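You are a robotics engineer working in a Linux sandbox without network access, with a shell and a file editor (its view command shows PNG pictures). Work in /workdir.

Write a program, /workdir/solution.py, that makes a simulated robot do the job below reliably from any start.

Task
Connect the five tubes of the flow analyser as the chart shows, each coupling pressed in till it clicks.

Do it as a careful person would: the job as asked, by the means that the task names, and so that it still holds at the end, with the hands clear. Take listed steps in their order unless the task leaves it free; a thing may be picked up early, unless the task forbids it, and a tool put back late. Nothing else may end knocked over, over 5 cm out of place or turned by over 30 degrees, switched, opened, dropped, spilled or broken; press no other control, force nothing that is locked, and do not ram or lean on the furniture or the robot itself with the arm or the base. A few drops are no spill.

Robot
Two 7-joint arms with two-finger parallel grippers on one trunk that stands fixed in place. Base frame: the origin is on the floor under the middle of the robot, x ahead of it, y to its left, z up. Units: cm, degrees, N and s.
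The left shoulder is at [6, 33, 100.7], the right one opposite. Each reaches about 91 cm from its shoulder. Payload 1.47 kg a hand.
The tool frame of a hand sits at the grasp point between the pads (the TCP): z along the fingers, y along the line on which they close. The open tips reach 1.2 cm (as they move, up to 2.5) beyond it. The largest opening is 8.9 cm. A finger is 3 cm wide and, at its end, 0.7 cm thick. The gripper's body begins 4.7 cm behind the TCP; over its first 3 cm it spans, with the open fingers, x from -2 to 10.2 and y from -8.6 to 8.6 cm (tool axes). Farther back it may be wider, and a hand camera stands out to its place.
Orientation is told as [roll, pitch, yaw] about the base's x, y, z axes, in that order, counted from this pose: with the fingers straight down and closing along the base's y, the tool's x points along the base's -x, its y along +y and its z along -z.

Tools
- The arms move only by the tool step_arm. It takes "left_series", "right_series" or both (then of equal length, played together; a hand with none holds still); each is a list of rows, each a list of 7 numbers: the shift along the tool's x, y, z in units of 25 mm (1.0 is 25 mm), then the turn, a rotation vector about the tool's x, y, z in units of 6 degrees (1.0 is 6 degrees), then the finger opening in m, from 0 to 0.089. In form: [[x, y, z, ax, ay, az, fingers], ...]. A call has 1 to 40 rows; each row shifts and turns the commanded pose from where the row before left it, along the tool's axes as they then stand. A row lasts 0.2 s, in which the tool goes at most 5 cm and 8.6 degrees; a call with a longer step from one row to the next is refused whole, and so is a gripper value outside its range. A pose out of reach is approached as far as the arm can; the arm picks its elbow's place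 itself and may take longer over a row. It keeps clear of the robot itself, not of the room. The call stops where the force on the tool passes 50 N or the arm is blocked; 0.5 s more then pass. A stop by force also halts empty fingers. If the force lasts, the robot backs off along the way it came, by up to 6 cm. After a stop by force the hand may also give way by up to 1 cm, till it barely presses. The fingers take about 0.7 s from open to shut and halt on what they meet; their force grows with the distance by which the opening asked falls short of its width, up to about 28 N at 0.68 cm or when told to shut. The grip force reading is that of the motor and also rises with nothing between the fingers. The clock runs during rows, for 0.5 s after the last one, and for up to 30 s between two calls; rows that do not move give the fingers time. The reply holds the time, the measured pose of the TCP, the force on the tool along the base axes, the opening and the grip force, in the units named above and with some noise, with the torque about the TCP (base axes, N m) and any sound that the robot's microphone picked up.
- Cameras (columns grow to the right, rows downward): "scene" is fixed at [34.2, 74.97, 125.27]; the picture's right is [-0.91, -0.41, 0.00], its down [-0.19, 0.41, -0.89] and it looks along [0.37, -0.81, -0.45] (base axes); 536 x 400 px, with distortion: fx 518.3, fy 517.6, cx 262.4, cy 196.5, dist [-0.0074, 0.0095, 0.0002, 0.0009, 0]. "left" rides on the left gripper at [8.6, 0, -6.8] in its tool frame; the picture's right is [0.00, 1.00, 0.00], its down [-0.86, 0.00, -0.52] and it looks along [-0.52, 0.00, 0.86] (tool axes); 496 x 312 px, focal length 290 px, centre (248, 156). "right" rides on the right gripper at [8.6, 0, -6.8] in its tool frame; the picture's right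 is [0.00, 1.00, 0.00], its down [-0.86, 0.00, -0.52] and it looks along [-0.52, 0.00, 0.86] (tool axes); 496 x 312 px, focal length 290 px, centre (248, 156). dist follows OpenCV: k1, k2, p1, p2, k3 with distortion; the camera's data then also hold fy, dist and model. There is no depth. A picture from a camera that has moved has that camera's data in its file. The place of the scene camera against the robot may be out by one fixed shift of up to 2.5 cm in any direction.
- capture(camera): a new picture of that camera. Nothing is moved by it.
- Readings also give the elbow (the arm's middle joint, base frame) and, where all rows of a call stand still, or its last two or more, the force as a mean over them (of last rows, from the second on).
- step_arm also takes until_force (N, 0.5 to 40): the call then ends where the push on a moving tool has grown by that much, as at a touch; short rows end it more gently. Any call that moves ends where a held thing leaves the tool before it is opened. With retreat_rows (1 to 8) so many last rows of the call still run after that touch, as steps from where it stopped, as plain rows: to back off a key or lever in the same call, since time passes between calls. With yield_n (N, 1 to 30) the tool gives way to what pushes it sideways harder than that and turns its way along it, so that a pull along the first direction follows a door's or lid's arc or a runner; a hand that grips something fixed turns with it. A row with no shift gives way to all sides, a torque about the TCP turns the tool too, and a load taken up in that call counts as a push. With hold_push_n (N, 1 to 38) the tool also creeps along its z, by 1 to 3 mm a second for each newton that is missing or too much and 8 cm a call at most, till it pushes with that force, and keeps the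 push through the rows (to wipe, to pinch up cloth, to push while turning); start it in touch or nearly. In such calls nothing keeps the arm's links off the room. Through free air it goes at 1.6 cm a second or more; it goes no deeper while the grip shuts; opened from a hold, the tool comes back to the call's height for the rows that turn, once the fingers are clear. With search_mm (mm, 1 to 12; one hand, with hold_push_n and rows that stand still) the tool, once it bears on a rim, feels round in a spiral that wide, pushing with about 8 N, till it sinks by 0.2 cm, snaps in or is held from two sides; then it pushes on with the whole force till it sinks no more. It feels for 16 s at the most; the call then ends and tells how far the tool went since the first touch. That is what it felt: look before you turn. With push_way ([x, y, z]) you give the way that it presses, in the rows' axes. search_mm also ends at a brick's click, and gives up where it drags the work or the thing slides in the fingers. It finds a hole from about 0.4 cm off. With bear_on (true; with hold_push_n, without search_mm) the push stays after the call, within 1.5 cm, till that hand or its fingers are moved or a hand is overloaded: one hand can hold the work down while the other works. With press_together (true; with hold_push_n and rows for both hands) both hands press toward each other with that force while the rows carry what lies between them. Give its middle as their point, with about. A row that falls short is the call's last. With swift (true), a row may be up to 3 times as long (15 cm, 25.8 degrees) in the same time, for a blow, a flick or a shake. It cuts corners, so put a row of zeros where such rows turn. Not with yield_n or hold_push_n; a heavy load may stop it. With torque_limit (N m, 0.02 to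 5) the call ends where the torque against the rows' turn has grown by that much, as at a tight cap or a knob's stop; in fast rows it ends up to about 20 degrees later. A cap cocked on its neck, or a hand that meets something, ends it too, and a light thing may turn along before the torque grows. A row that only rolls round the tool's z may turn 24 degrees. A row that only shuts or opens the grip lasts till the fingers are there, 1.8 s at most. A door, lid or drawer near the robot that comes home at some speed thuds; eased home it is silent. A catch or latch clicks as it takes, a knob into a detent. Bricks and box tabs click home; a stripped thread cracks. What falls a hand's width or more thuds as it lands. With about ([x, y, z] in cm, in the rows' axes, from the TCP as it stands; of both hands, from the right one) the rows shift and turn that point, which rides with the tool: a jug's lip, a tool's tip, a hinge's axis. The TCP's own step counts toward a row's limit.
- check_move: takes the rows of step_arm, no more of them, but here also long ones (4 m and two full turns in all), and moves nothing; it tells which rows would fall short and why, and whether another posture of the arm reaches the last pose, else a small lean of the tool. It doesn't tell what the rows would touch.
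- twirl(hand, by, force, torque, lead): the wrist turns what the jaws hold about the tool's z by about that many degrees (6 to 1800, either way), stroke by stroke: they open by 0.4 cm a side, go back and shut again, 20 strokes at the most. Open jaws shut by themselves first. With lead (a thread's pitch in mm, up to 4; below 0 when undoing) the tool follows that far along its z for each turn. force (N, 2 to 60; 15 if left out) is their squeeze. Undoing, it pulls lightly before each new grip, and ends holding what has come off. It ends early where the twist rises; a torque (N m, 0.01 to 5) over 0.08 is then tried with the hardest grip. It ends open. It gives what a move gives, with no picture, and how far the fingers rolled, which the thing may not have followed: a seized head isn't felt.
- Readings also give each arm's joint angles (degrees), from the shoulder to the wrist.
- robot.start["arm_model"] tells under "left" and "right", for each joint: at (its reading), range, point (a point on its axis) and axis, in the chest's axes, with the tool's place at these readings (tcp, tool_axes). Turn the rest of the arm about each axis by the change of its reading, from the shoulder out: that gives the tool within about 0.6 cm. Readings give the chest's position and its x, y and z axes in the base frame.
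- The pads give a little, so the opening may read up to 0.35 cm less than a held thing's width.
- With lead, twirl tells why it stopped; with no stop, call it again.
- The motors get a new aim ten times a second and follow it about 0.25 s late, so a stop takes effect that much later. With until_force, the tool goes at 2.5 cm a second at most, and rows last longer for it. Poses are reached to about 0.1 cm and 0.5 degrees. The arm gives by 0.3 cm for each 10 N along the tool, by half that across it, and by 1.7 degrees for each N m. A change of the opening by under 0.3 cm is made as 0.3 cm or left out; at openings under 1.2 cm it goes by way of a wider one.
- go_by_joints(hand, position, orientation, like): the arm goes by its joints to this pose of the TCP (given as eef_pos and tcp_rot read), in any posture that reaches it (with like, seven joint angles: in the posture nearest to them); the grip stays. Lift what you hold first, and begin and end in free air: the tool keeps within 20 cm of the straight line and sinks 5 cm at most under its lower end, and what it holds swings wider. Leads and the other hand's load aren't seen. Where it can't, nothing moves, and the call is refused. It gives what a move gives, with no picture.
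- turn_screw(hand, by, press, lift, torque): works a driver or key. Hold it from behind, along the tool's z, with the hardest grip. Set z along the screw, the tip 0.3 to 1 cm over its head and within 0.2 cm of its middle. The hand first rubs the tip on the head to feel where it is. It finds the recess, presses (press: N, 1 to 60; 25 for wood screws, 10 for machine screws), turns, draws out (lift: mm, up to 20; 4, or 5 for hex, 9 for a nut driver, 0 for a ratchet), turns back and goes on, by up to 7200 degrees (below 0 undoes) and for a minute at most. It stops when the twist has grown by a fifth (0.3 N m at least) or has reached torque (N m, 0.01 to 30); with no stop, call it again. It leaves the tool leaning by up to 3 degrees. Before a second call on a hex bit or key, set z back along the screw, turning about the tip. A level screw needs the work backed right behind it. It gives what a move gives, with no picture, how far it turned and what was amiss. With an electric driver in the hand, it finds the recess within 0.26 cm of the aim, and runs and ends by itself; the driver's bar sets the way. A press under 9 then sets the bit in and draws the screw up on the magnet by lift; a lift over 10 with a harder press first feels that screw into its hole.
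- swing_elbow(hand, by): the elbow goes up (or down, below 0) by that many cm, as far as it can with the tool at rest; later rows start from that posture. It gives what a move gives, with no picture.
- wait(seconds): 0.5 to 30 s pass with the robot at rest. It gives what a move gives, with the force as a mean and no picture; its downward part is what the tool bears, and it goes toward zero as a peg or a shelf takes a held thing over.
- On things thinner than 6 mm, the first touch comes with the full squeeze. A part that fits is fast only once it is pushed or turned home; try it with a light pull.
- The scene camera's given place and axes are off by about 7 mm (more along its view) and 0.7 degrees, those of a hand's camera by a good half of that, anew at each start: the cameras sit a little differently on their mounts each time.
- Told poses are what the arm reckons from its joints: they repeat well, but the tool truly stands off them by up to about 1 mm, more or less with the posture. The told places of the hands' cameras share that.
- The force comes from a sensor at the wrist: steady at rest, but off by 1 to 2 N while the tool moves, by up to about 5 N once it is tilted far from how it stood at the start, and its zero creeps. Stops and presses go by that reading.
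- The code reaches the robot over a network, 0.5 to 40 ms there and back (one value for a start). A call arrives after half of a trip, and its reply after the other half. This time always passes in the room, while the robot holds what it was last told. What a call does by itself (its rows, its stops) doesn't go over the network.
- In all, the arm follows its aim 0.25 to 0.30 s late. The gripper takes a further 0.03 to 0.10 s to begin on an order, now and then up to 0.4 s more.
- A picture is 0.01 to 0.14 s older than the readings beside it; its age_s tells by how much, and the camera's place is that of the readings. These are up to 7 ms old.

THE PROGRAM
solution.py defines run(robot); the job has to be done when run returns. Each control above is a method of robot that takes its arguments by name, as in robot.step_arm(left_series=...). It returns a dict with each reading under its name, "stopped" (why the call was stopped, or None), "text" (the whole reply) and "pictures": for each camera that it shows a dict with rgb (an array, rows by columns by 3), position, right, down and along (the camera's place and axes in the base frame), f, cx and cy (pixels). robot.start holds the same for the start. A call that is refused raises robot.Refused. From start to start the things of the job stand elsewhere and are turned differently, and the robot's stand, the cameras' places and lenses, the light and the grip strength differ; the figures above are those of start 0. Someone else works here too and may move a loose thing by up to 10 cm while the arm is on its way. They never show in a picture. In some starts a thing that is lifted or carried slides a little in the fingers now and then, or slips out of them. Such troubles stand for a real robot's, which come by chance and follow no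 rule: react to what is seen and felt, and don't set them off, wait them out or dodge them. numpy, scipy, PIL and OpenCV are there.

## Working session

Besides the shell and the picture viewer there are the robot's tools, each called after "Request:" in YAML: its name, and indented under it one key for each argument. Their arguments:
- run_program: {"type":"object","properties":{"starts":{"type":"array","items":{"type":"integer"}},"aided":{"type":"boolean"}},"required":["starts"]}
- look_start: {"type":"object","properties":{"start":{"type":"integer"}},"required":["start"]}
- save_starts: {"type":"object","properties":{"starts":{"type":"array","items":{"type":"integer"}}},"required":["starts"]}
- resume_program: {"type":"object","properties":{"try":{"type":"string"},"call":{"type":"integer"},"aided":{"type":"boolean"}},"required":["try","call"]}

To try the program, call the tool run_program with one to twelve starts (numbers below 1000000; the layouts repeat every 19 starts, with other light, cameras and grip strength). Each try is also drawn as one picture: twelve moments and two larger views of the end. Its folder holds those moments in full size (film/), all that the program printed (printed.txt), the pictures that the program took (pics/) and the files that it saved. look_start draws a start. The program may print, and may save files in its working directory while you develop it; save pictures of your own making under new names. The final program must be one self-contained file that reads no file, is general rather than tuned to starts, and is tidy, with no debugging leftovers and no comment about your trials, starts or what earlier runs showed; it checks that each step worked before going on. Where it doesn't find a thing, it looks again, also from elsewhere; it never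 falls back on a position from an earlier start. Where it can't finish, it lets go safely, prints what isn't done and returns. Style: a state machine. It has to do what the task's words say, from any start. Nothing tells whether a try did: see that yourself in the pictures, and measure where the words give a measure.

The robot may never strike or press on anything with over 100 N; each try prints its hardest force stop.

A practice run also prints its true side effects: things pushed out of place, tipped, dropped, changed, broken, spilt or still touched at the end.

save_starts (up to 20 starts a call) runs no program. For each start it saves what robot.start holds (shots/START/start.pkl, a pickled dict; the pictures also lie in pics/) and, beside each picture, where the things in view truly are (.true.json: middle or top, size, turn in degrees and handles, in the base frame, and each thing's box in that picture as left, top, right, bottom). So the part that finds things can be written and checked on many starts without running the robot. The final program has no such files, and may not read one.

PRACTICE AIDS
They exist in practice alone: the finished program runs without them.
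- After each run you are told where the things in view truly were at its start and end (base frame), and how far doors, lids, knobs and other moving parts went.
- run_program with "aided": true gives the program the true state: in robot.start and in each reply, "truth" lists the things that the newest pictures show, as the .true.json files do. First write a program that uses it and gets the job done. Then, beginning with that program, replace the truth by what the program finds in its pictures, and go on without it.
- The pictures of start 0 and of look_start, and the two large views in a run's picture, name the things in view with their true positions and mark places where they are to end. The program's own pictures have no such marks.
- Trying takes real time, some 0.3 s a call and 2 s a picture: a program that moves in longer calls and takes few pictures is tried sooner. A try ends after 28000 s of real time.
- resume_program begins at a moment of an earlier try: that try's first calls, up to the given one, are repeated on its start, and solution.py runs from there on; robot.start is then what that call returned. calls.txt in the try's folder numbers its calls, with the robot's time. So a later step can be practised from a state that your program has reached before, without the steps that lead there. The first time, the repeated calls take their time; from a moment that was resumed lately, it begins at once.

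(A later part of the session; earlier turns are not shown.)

View /workdir/v/a.png

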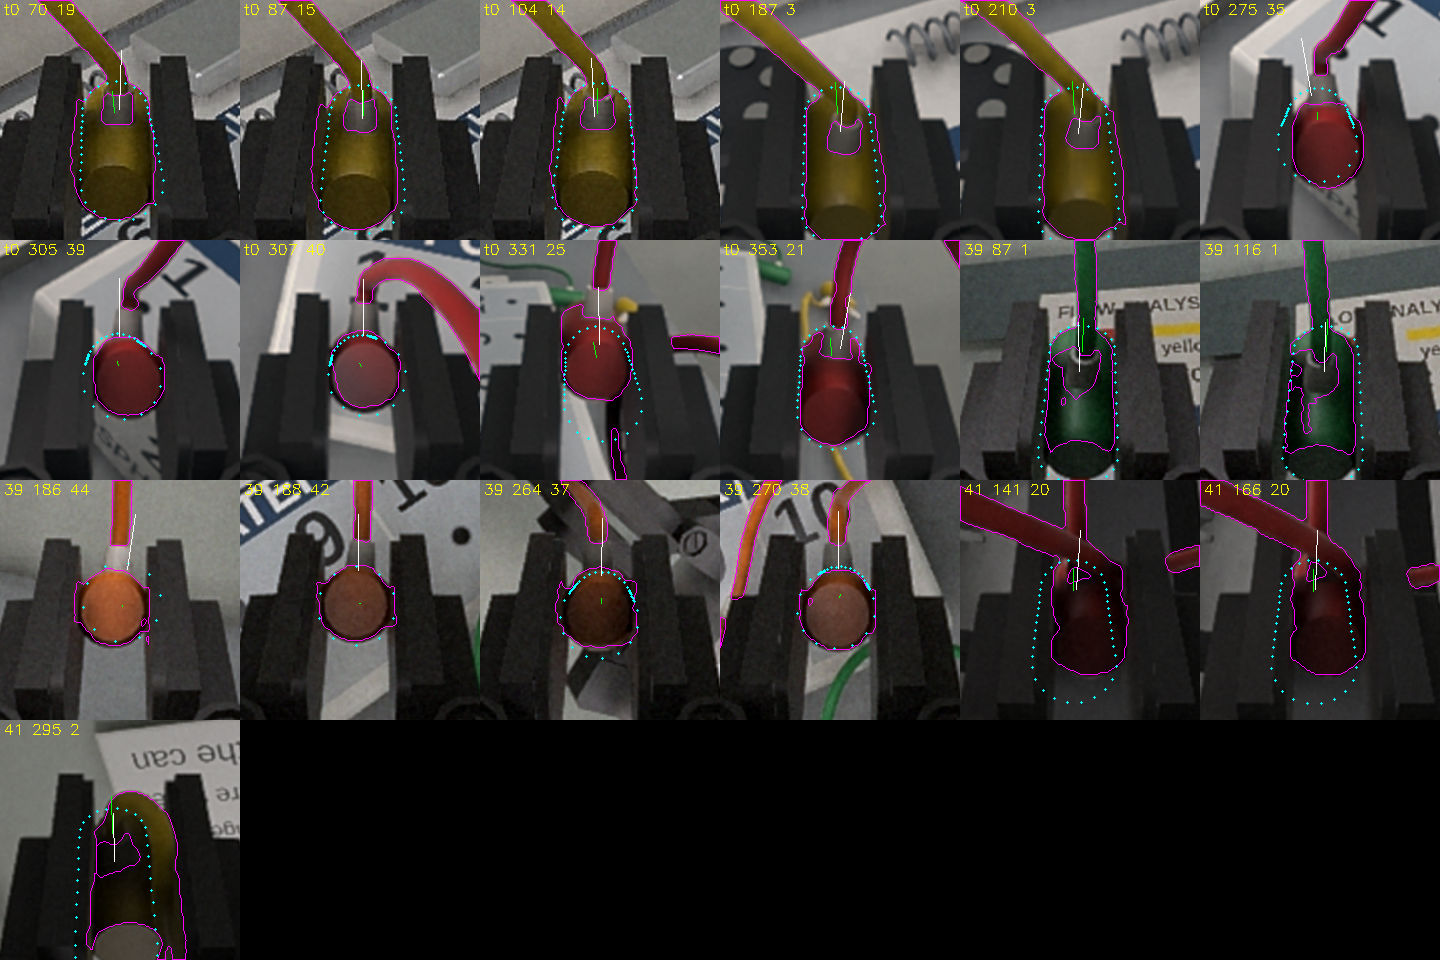

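```bash
cd /workdir && wc -l src/* && cat src/00_head.py src/10_math.py src/40_view.py
```

```text
   62 src/00_head.py
  100 src/10_math.py
  181 src/20_arm.py
  209 src/30_rig.py
  110 src/40_view.py
  167 src/45_analyser.py
  208 src/50_tubes.py
  228 src/55_couplings.py
  602 src/60_job.py
 1867 total
"""Connects the five tubes of the flow analyser as its chart shows.

One hand pinches a tube and lifts it, so that its couplings hang free. The other hand takes
each coupling by its top end, sets it over its port and presses it in till it clicks.
Lengths are in cm and angles in radians, unless a name says otherwise.
"""
import itertools

import cv2
import numpy as np
from scipy import ndimage, sparse
from scipy.optimize import least_squares
from scipy.sparse.csgraph import connected_components, dijkstra, minimum_spanning_tree
from scipy.spatial import cKDTree
from scipy.spatial.transform import Rotation

HANDS = ("left", "right")
OTHER = {"left": "right", "right": "left"}
SIDE = {"left": 1.0, "right": -1.0}
COLOURS = ("red", "orange", "yellow", "green", "blue")
X, Y, UP = np.eye(3)

# The analyser, measured from the middle of its row of ports (back, left, up).
PORT_PITCH = 4.0
PORTS = np.array([[0.0, (4.5 - k) * PORT_PITCH, 0.0] for k in range(10)])
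TABLE_LEVEL, TABLE_EDGE = -5.0, -13.5
FIXTURES = {
    "table": ((TABLE_EDGE - 2, -50, -80), (70, 50, TABLE_LEVEL)),
    "wall": ((-100, -200, -80), (100, -51, 150)),
    "cabinet": ((0, 52, -80), (100, 200, 150)),
    "case": ((-2.75, -20.8, -6), (14.0, 20.8, 0)),
    "pump": ((6.5, 10.5, -1), (13.5, 17.5, 1.8)),
    "coil": ((8.8, -6.5, -1), (11.5, 6.5, 2.3)),
    "heater and cell": ((7.0, -19.9, -1), (13.0, -8.4, 2.6)),
    "left rail": ((-3.0, 25.2, -6), (24.3, 27.7, -2.9)),
    "right rail": ((-1.0, -27.7, -6), (16.8, -25.2, -2.9)),
    "feet": ((4.5, -23.3, -6), (6.9, 23.3, -4.5)),
    "left rail's feet": ((-5.0, 25.2, -6), (26.3, 27.7, -4.5)),
    "right rail's feet": ((-3.0, -27.7, -6), (19.0, -25.2, -4.5)),
}
GROUNDS = ["table", "case", "left rail", "right rail"]

# The chart, measured from the middle of its row of dots (into the board, left, up its slope).
CHART_PITCH, CHART_LEAN = 3.78, np.radians(30)
CHART_BOARD = (0, -21.2, -14.6), (12, 21.2, 16)

# A coupling, measured from the middle of its body, and its tube.
BODY_HALF, BODY_RADIUS, TIP_OFFSET = 1.5, 0.75, 2.75
SPIGOT_OFFSET, SPIGOT_REACH = 0.15, 1.35
TUBE_LENGTH, TUBE_RADIUS = 30.0, 0.19
SEATED_DEPTH = 1.15

# The hand, in its tool frame.
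FINGER_TIP = 2.47
CAMERA_AT = np.array([8.6, 0.0, -6.8])
CAMERA_AXES = np.array([[0.0, -0.856, -0.517], [1.0, 0.0, 0.0], [0.0, -0.517, 0.856]])
FINGERS_DOWN = np.diag([-1.0, 1.0, -1.0])


class Setback(Exception):
    """A step didn't work out, and the job has to take stock."""


# ---------------------------------------------------------------- geometry

def norm(v):
    return np.linalg.norm(v, axis=-1)


def unit(v):
    v = np.asarray(v, float)
    return v / (norm(v)[..., None] + 1e-12)


def rotation(vector):
    return Rotation.from_rotvec(np.array(vector, float)).as_matrix()


def about(axis, angle):
    return rotation(np.multiply.outer(angle, axis))


def tipping(a, b):
    """The least rotation that takes the direction a to the direction b."""
    normal = np.cross(a, b)
    return rotation(unit(normal) * np.arctan2(norm(normal), (a * b).sum(-1))[..., None])


def apply(frame, v):
    return np.einsum("...ij,...j->...i", frame, v)


def turn_between(a, b):
    """The rotation vector, in base axes, that takes the frame a to the frame b."""
    return Rotation.from_matrix(b @ np.swapaxes(a, -1, -2)).as_rotvec()


def heading(angle):
    return np.stack([np.cos(angle), np.sin(angle), np.zeros_like(angle)], axis=-1)


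def bearing(v):
    return np.arctan2(v[..., 1], v[..., 0])


def wrap(angle):
    return (angle + np.pi) % (2 * np.pi) - np.pi


def frame_from(z, x):
    """The frame with this z axis whose x axis is as near to x as can be."""
    z = unit(z)
    x = unit(x - (x * z).sum(-1, keepdims=True) * z)
    z = np.broadcast_to(z, x.shape)
    return np.stack([x, np.cross(z, x), z], axis=-1)


def frame_from_angles(degrees):
    return Rotation.from_euler("xyz", degrees, degrees=True).as_matrix() @ FINGERS_DOWN


def angles_from_frame(frame):
    m = frame @ FINGERS_DOWN
    roll = np.arctan2(m[2, 1], m[2, 2])
    m = m @ rotation([-roll, 0, 0])
    return np.degrees([roll, np.arctan2(-m[2, 0], m[2, 2]), np.arctan2(-m[0, 1], m[1, 1])])


def camera_pose(eye, target, top):
    """The tool pose whose camera looks from eye at target, with top upward in the picture."""
    axes = frame_from(np.asarray(target) - eye, -np.asarray(top, float))
    camera = np.stack([-axes[..., 1], axes[..., 0], axes[..., 2]], axis=-1)
    frame = camera @ unit(CAMERA_AXES).T
    return eye - frame @ CAMERA_AT, frame


def pick(poses, index):
    return poses[0][index], poses[1][index]


def backed(pose, distance):
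    """The pose this far back along its z."""
    return pose[0] - distance * pose[1][..., 2], pose[1]


def tipped_down(pose, most):
    """The pose, turned about its origin till its z is at most this far from straight down."""
    fingers = pose[1][..., 2]
    excess = np.maximum(0, np.arccos(np.clip(-fingers[..., 2], -1, 1)) - most)
    return pose[0], rotation(unit(np.cross(UP, fingers)) * excess[..., None]) @ pose[1]


def between(start, goal, share, roll=0.0):
    """The pose at this share of the straight way from start to goal, with this roll about its z on the way."""
    turn = turn_between(start[1], goal[1] @ about(UP, -roll))
    return start[0] + share * (goal[0] - start[0]), rotation(share * turn) @ start[1] @ about(UP, share * roll)


def segment_distance(points, a, b):
    share = np.clip((points - a) @ (b - a) / ((b - a) @ (b - a) + 1e-9), 0, 1)
    return norm(points - a - share[..., None] * (b - a))


# ---------------------------------------------------------------- pictures

HUES = {"red": (-20, 12), "orange": (12, 34), "yellow": (34, 70), "green": (100, 175), "blue": (219, 255)}


class Camera:
    """What has been learnt of a hand's camera: its colour cast, and how it sits on its mount (shift, turn)."""

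    def __init__(self, hand):
        self.hand, self.gains, self.mount = hand, None, np.zeros(6)

    def balanced(self, rgb):
        rgb = rgb.astype(np.float32)
        if self.gains is None:
            grey = rgb[(rgb.min(axis=2) > 40) & (rgb.max(axis=2) < 245)]
            self.gains = 120 / np.median(grey) / np.median(grey / grey.mean(axis=1, keepdims=True), axis=0)
        return (rgb * self.gains / 255).astype(np.float32)


class View:
    """One picture of a hand's camera, with its place and its colours sorted."""

    def __init__(self, picture, camera, tool, opening):
        self.camera, self.tool, self.opening = camera, tool, opening
        self.told_eye = np.array(picture["position"], float)
        axes = np.column_stack([picture["right"], picture["down"], picture["along"]])
        self.told_axes = Rotation.from_matrix(axes).as_matrix()
        self.focal, self.centre = picture["f"], np.array([picture["cx"], picture["cy"]]) - 0.5
        self.rgb = camera.balanced(picture["rgb"])
        self.grey = self.rgb.mean(axis=2)
        self.size = np.array(self.grey.shape[::-1])
        hue, self.saturation, self.chroma = self.tints(0.6)
        vivid = (self.saturation > 0.22) & (self.chroma > 0.075)
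        vivid &= self.chroma > 0.45 * cv2.dilate(self.chroma, np.ones((3, 3)))
        self.masks = {c: vivid & (hue >= low) & (hue < high) for c, (low, high) in HUES.items()}
        red, yellow = (cv2.dilate(cv2.erode(self.masks[c].astype(np.uint8), np.ones((2, 2))), np.ones((7, 7)))
                       for c in ("red", "yellow"))
        self.masks["orange"] &= red & yellow == 0
        self.vivid = np.any(list(self.masks.values()), axis=0)
        self.cache = {}
        self.settle()
        self.fingers = self.finger_mask().astype(np.float32)

    def tints(self, blur):
        """Maps of hue (in degrees, from -60), saturation and chroma."""
        hue, saturation, value = cv2.split(cv2.cvtColor(cv2.GaussianBlur(self.rgb, (0, 0), blur), cv2.COLOR_RGB2HSV))
        return (hue + 60) % 360 - 60, saturation, saturation * value

    def settle(self):
        """Takes over the camera's present calibration."""
        self.eye = self.told_eye + self.told_axes @ self.camera.mount[:3]
        self.axes = self.told_axes @ rotation(self.camera.mount[3:])

    def project(self, points):
        local = (points - self.eye) @ self.axes
        depth = np.maximum(local[..., 2], 1e-3)
        return local[..., :2] / depth[..., None] * self.focal + self.centre, depth

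    def rays(self, pixels):
        flat = (np.asarray(pixels, float) - self.centre) / self.focal
        return np.concatenate([flat, np.ones_like(flat[..., :1])], axis=-1) @ self.axes.T

    def on_level(self, pixels, level):
        rays = self.rays(pixels)
        return self.eye + rays * ((level - self.eye[2]) / np.minimum(rays[..., 2], -1e-3))[..., None]

    def shows(self, pixels):
        return ((pixels > 1) & (pixels < self.size - 2)).all(axis=-1)

    @staticmethod
    def sample(image, pixels):
        flat = pixels.reshape(-1, 2)
        return ndimage.map_coordinates(image, flat.T[::-1], order=1, mode="nearest").reshape(pixels.shape[:-1])

    def ridges(self, colour):
        """Maps of the depth inside this colour's mask, of nearness to its middle line, and of where it could hide."""
        if colour not in self.cache:
            mask = self.masks[colour].astype(np.uint8)
            inside = cv2.distanceTransform(mask, cv2.DIST_L2, 5)
            smooth = cv2.GaussianBlur(inside, (0, 0), 1.1)
            middle = smooth / np.maximum(cv2.dilate(smooth, np.ones((5, 5))), 0.3)
            covered = cv2.dilate((self.vivid & (mask == 0)).astype(np.uint8), np.ones((3, 3)))
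            self.cache[colour] = cv2.dilate(inside, np.ones((3, 3))), middle, np.maximum(covered, self.fingers)
        return self.cache[colour]

    def edges(self, colour):
        """A map of how far each pixel lies outside the things of this colour, below 0 inside them, even in deep shade."""
        if ("edges", colour) not in self.cache:
            (hue, saturation, chroma), (low, high) = self.tints(1.2), HUES[colour]
            shaded = (hue >= low - 6) & (hue < high + 6) & (saturation > 0.36) & (chroma > 0.022) & (chroma < 0.12)
            shaded &= chroma > 0.4 * cv2.dilate(chroma, np.ones((5, 5)))
            mask = (self.masks[colour] | shaded).astype(np.uint8)
            inside, outside = (cv2.distanceTransform(m, cv2.DIST_L2, 5) for m in (mask, 1 - mask))
            self.cache["edges", colour] = cv2.GaussianBlur(np.minimum(outside, 99) - inside + mask - 0.5, (0, 0), 0.7)
        return self.cache["edges", colour]

    def finger_mask(self, margin=0.35):
        """The pixels that the hand's own fingers hide."""
        mask, pad = np.zeros(self.grey.shape, np.uint8), self.opening / 2
        knuckle = 5.2 + 0.45 * self.opening
        parts = [((FINGER_TIP, pad + 0.65), (1.3, pad + 0.65)), ((1.4, pad + 1.4), (-1.5, pad + 1.6)),
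                 ((-1.2, pad + 2.2), (-4.0, knuckle))]
        for side, part in itertools.product((-1, 1), parts):
            corners = [(x * (1.5 + margin), side * y, z + margin)
                       for z, outer in part for x in (-1, 1) for y in (pad - margin, outer + margin)]
            pixels, _ = self.project(self.tool[0] + np.array(corners) @ self.tool[1].T)
            cv2.fillConvexPoly(mask, cv2.convexHull(np.clip(pixels, -2000, 2000).astype(np.int32)), 1)
        return (mask > 0) & (cv2.dilate((self.grey < 0.27).astype(np.uint8), np.ones((5, 5))) > 0)
```

```bash
cd /workdir && cat src/55_couplings.py
```

```text
# ---------------------------------------------------------------- couplings
# A coupling's pose is the middle of its body and a frame: z the way its pin points, x the way its spigot does.

GOOD_FIT = 0.72


def outline(middle, axis, eye):
    """Points on the outline of a coupling's body as the eye sees it, and a weight for each."""
    along = ((eye - middle) * axis).sum(-1, keepdims=True)
    across = eye - middle - along * axis
    edge = np.arccos(np.minimum(1, BODY_RADIUS / (norm(across) + 1e-9)))[..., None]
    arc, ones = np.linspace(-0.9, 0.9, 10), np.ones(10)
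    flank = np.minimum(1, edge / 0.8) * ones
    angles, levels, weights = [], [], []
    for end in (-1, 1):
        facing = end * along > BODY_HALF
        angles += [np.where(facing, np.pi + arc * (np.pi - edge), arc * edge), end * edge * ones]
        levels += [end * ones, arc]
        weights += [np.where(facing, 1, flank), flank]
    angles, levels, weights = (np.concatenate(part, axis=-1) for part in (angles, levels, weights))
    first, axis = unit(across)[..., None, :], axis[..., None, :]
    rim = np.cos(angles)[..., None] * first + np.sin(angles)[..., None] * np.cross(axis, first)
    return middle[..., None, :] + BODY_HALF * levels[:, None] * axis + BODY_RADIUS * rim, weights


def misfits(view, colour, middle, axis, slack=0.0):
    """How many pixels the points of the body's outline lie outside the colour's edge, and a weight for each."""
    points, weights = outline(middle, axis, view.eye)
    pixels = view.project(points)[0] + slack
    return view.sample(view.edges(colour), pixels), weights * view.shows(pixels) * (1 - view.sample(view.fingers, pixels))


def fit_body(views, colour, guess, spread):
    """The pose near the guess whose outline fits the views, and the share of the outline that fits in each.

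    spread tells how far off the guess may be: along its x, y and z, and round its x and y.
    """
    spread = np.concatenate([spread, np.full(2 * len(views) - 2, 1.5)])

    def pose(x):
        return guess[0] + guess[1] @ x[:3], guess[1] @ rotation([x[3], x[4], 0])

    def measure(x):
        middle, frame = pose(x)
        slacks = np.append(x[5:], [0, 0]).reshape(-1, 2)
        return np.array([misfits(v, colour, middle, frame[:, 2], s) for v, s in zip(views, slacks)]).swapaxes(0, 1)

    def errors(x, weights, scale):
        off = measure(x)[0] / scale
        return np.concatenate([(0.7 * weights * np.sign(off) * np.sqrt(np.log1p(off ** 2))).ravel(), x / spread])

    x = np.zeros(len(spread))
    for scale in (2.5, 1.0):
        x = least_squares(errors, x, args=(measure(x)[1], scale), x_scale=spread, max_nfev=15, ftol=1e-3).x
    off, weights = measure(x)
    whole = np.array([outline(pose(x)[0], pose(x)[1][:, 2], view.eye)[1].sum() for view in views])
    return pose(x), (weights * (np.abs(off) < 1.3)).sum(axis=1) / np.maximum(weights.sum(axis=1), 0.7 * whole)


def pin_evidence(view, colour, coupling):
    """From 1, where the view shows that the pin is at the end the pose has it at, to -1, where it is at the other."""
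    middle, axis = coupling[0], coupling[1][:, 2]
    way = unit(view.eye - middle)
    end, side, facing = np.sign(way @ axis), unit(np.cross(way, axis)), abs(way @ axis)
    face, _ = view.project(middle + end * BODY_HALF * axis + [0.1 * end * axis, 0.5 * side, -0.5 * side])
    if not view.shows(face).all() or view.sample(view.edges(colour), face[1:]).min() > 0.5:
        return 0.0
    centre, *flanks = view.sample(view.chroma, face)
    on_face = end * np.clip((0.7 - centre / max(flanks)) / 0.25, -1, 1)
    lengths = BODY_HALF + np.linspace(0.6, 1.0, 4)
    strips = middle + np.array([lengths, -lengths])[..., None, None] * axis + np.linspace(-0.6, 0.6, 7)[:, None] * side
    grey = view.sample(view.grey, view.project(strips)[0]).mean(axis=1)
    stub = np.abs(grey[:, 2:5, None] - grey[:, None, [0, 6]]).min(axis=2).max(axis=1) / grey.mean(axis=1)
    in_profile = np.clip((stub[0] - stub[1]) / 0.15, -1, 1)
    return on_face * np.interp(facing, [0.25, 0.6], [0, 1]) + in_profile * np.interp(facing, [0.4, 0.7], [0.5, 0])


def oriented(views, colour, coupling):
    """The coupling's pose, turned end for end if need be, and with its x where the views show its pale spigot."""
    middle, axis = coupling[0], coupling[1][:, 2]
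    if sum(pin_evidence(v, colour, coupling) for v in views) < 0:
        axis = -axis
    frames = frame_from(axis, UP) @ about(UP, np.linspace(-np.pi, np.pi, 72, endpoint=False))
    ways = frames[:, :, 0]
    score = 0.1 * ways[:, 2]
    for view in views:
        spigot, tube = (view.project(middle - SPIGOT_OFFSET * axis + ways[:, None] * reach[:, None])[0]
                        for reach in (np.linspace(0.8, 1.15, 3), np.linspace(1.5, 1.9, 3)))
        in_front = np.clip(3 * ways @ unit(view.eye - middle), 0, 1)
        notch = np.clip(view.sample(view.edges(colour), spigot) + 1.5, 0, 1).mean(axis=1)
        rooted = np.clip(1.5 - view.sample(view.edges(colour), tube), 0, 1).mean(axis=1)
        hidden = 1 - np.clip(3 * ways @ unit(view.eye - middle) + 2, 0, 1)
        score += view.shows(spigot).all() * (np.maximum(notch, 0.9 * hidden) * (1 + 0.3 * in_front) + rooted)
    return middle, frames[ndimage.uniform_filter1d(score, 5, mode="wrap").argmax()]


def find_couplings(views, colour, low, high):
    """The couplings of this colour that the views show between two corners, each with the number of views that fit it."""
    grid = np.stack(np.meshgrid(*(np.arange(a, b, 0.35) for a, b in zip(low, high))), axis=-1).reshape(-1, 3)
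    depths = []
    for view in views:
        pixels, distance = view.project(grid)
        inside = -view.sample(view.edges(colour), pixels) * distance / view.focal
        shown = view.shows(pixels) & (view.sample(view.fingers, pixels) < 0.5)
        depths.append(np.clip(inside, -0.3, 0.6) * (shown & (inside < 1.2)))
    solid = (np.array(depths) > 0.4).sum(axis=0) >= 2
    grid, score = grid[solid], np.sum(depths, axis=0)[solid]
    rise = np.linspace(0, 1, 150)[:, None]
    axes = np.repeat(np.sqrt(1 - rise ** 2) * heading(2.4 * np.arange(150)) - rise * UP, 5, axis=0)
    shifts = axes * np.tile(np.linspace(-1, 1, 5), 150)[:, None]
    found = []
    for _ in range(3):
        if not len(grid):
            break
        near = norm(grid - grid[score.argmax()]) < 2.8
        middles = grid[near & (score > 0.7 * score.max())].mean(axis=0) + shifts
        grid, score = grid[~near], score[~near]
        tried = [misfits(v, colour, middles, axes) for v in views]
        cost = sum((weights * (np.minimum(np.abs(off), 6) - 3)).sum(axis=1) for off, weights in tried)
        fits = []
        while len(fits) < 3 and not any(np.min(shares) > GOOD_FIT for _, shares in fits):
            best = cost.argmin()
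            cost[np.abs(axes @ axes[best]) > 0.88] = np.inf
            fits.append(fit_body(views, colour, (middles[best], frame_from(axes[best], UP)), [1, 1, 1, 0.5, 0.5]))
        coupling, shares = max(fits, key=lambda fit: fit[1].sum())
        if np.sum(shares > GOOD_FIT) >= 2:
            found.append((oriented(views, colour, coupling), np.sum(shares > GOOD_FIT)))
    return found


def shows_coupling(views, colour, place):
    """Whether two or more of the views show something of this colour and as thick as a coupling at this place."""
    depths = [-v.sample(v.edges(colour), pixels) * distance / v.focal * v.shows(pixels)
              for v in views for pixels, distance in [v.project(place[None])]]
    return np.sum(np.array(depths) > 0.35) >= 2


def grip_pose(coupling, slant, skew=0.0):
    """The tool pose that holds a coupling by its top end, the fingers slanting from its axis toward its spigot."""
    middle, frame = coupling
    fingers = frame @ about(UP, skew) @ about(Y, slant)
    tips = middle + (1 - np.sin(slant))[..., None] * frame[..., 2]
    return tips - apply(fingers, [-0.5, 0, FINGER_TIP]), fingers


def upright(port, height, ways):
    """The poses of a coupling with its pin's tip this high over the port and its spigot heading these ways."""
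    return np.tile(port + (height + TIP_OFFSET) * UP, (len(ways), 1)), frame_from(-UP, heading(ways))


class Load:
    """A coupling in a hand, with its pose in the tool frame."""

    def __init__(self, hand, colour, port, tool, coupling):
        self.hand, self.colour, self.port = hand, colour, port
        self.keep(tool, coupling)

    def keep(self, tool, coupling):
        middle, axis = (coupling[0] - tool[0]) @ tool[1], coupling[1][:, 2] @ tool[1]
        self.middle, self.frame = middle, frame_from(axis * [1, 0, 1], X)

    def coupling(self, tool):
        return tool[0] + tool[1] @ self.middle, tool[1] @ self.frame

    def tool(self, coupling):
        frame = coupling[1] @ self.frame.T
        return coupling[0] - apply(frame, self.middle), frame

    def measure(self, view):
        """Corrects the pose by a view of this hand's camera. Gives the share of the outline that fits."""
        coupling, shares = fit_body([view], self.colour, self.coupling(view.tool), [0.5, 0.15, 0.3, 0.005, 0.06])
        self.keep(view.tool, coupling)
        return shares[0]


class Hold:
    """A tube between the finger tips of a hand, with its free ends hanging from them.

    Each end is taken for a stiff arm on a springy joint just outside the fingers, which its coupling's weight bends.
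    """

    STIFF_LENGTH = 6.0

    def __init__(self, hand, colour, point, ends):
        """point is the pinch in the tool frame; ends holds each free end's side (along the tool's x) and length."""
        self.hand, self.colour, self.point, self.ends = hand, colour, point, ends
        self.plugged = self.anchor = self.tether = None

    def pinch(self, tool):
        return tool[0] + apply(tool[1], self.point)

    @staticmethod
    def stub(length):
        return np.interp(length, [4, 14], [2.0, 3.5])

    def joint(self, tool, end):
        side, length = end
        return self.pinch(tool) + side * self.stub(length) * tool[1][..., 0]

    def hanging(self, tool, end):
        """About where this end's coupling hangs."""
        side, length = end
        reach = 0.9 * (length + SPIGOT_REACH - self.stub(length))
        return self.joint(tool, end) + reach * unit(side * tool[1][..., 0] - (reach / self.STIFF_LENGTH) ** 2 * UP)

    def swung(self, coupling, start, goals):
        """Where the first end's coupling comes to hang as the hand goes from start to each goal."""
        end, turn = self.ends[0], goals[1] @ start[1].T
        arm = coupling[0] - self.joint(start, end)
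        droop, way = (norm(arm) / self.STIFF_LENGTH) ** 2, unit(arm)
        stretch = droop * -way[2] + np.sqrt(max(0, 1 - droop ** 2 * (1 - way[2] ** 2)))
        trust = np.interp(droop, [0.8, 2.5], [1, 0])
        unloaded = unit(trust * unit(stretch * way + droop * UP) + (1 - trust) * end[0] * start[1][:, 0])
        before, after = unit(unloaded - droop * UP), unit(turn @ unloaded - droop * UP)
        turn = tipping(turn @ unloaded, after) @ turn @ tipping(before, unloaded)
        return self.joint(goals, end) + turn @ arm, turn @ coupling[1]

    def tie(self, end, anchor, tether):
        """Notes that this end is fast at the anchor, and how far its joint may go from there."""
        self.plugged, self.anchor, self.tether = end, anchor, tether

    def slack(self, tools):
        """How much farther from the plugged end the hand may go."""
        if self.plugged is None:
            return np.full(len(tools[0]), 99.0)
        return self.tether - norm(self.joint(tools, self.plugged) - self.anchor)
```

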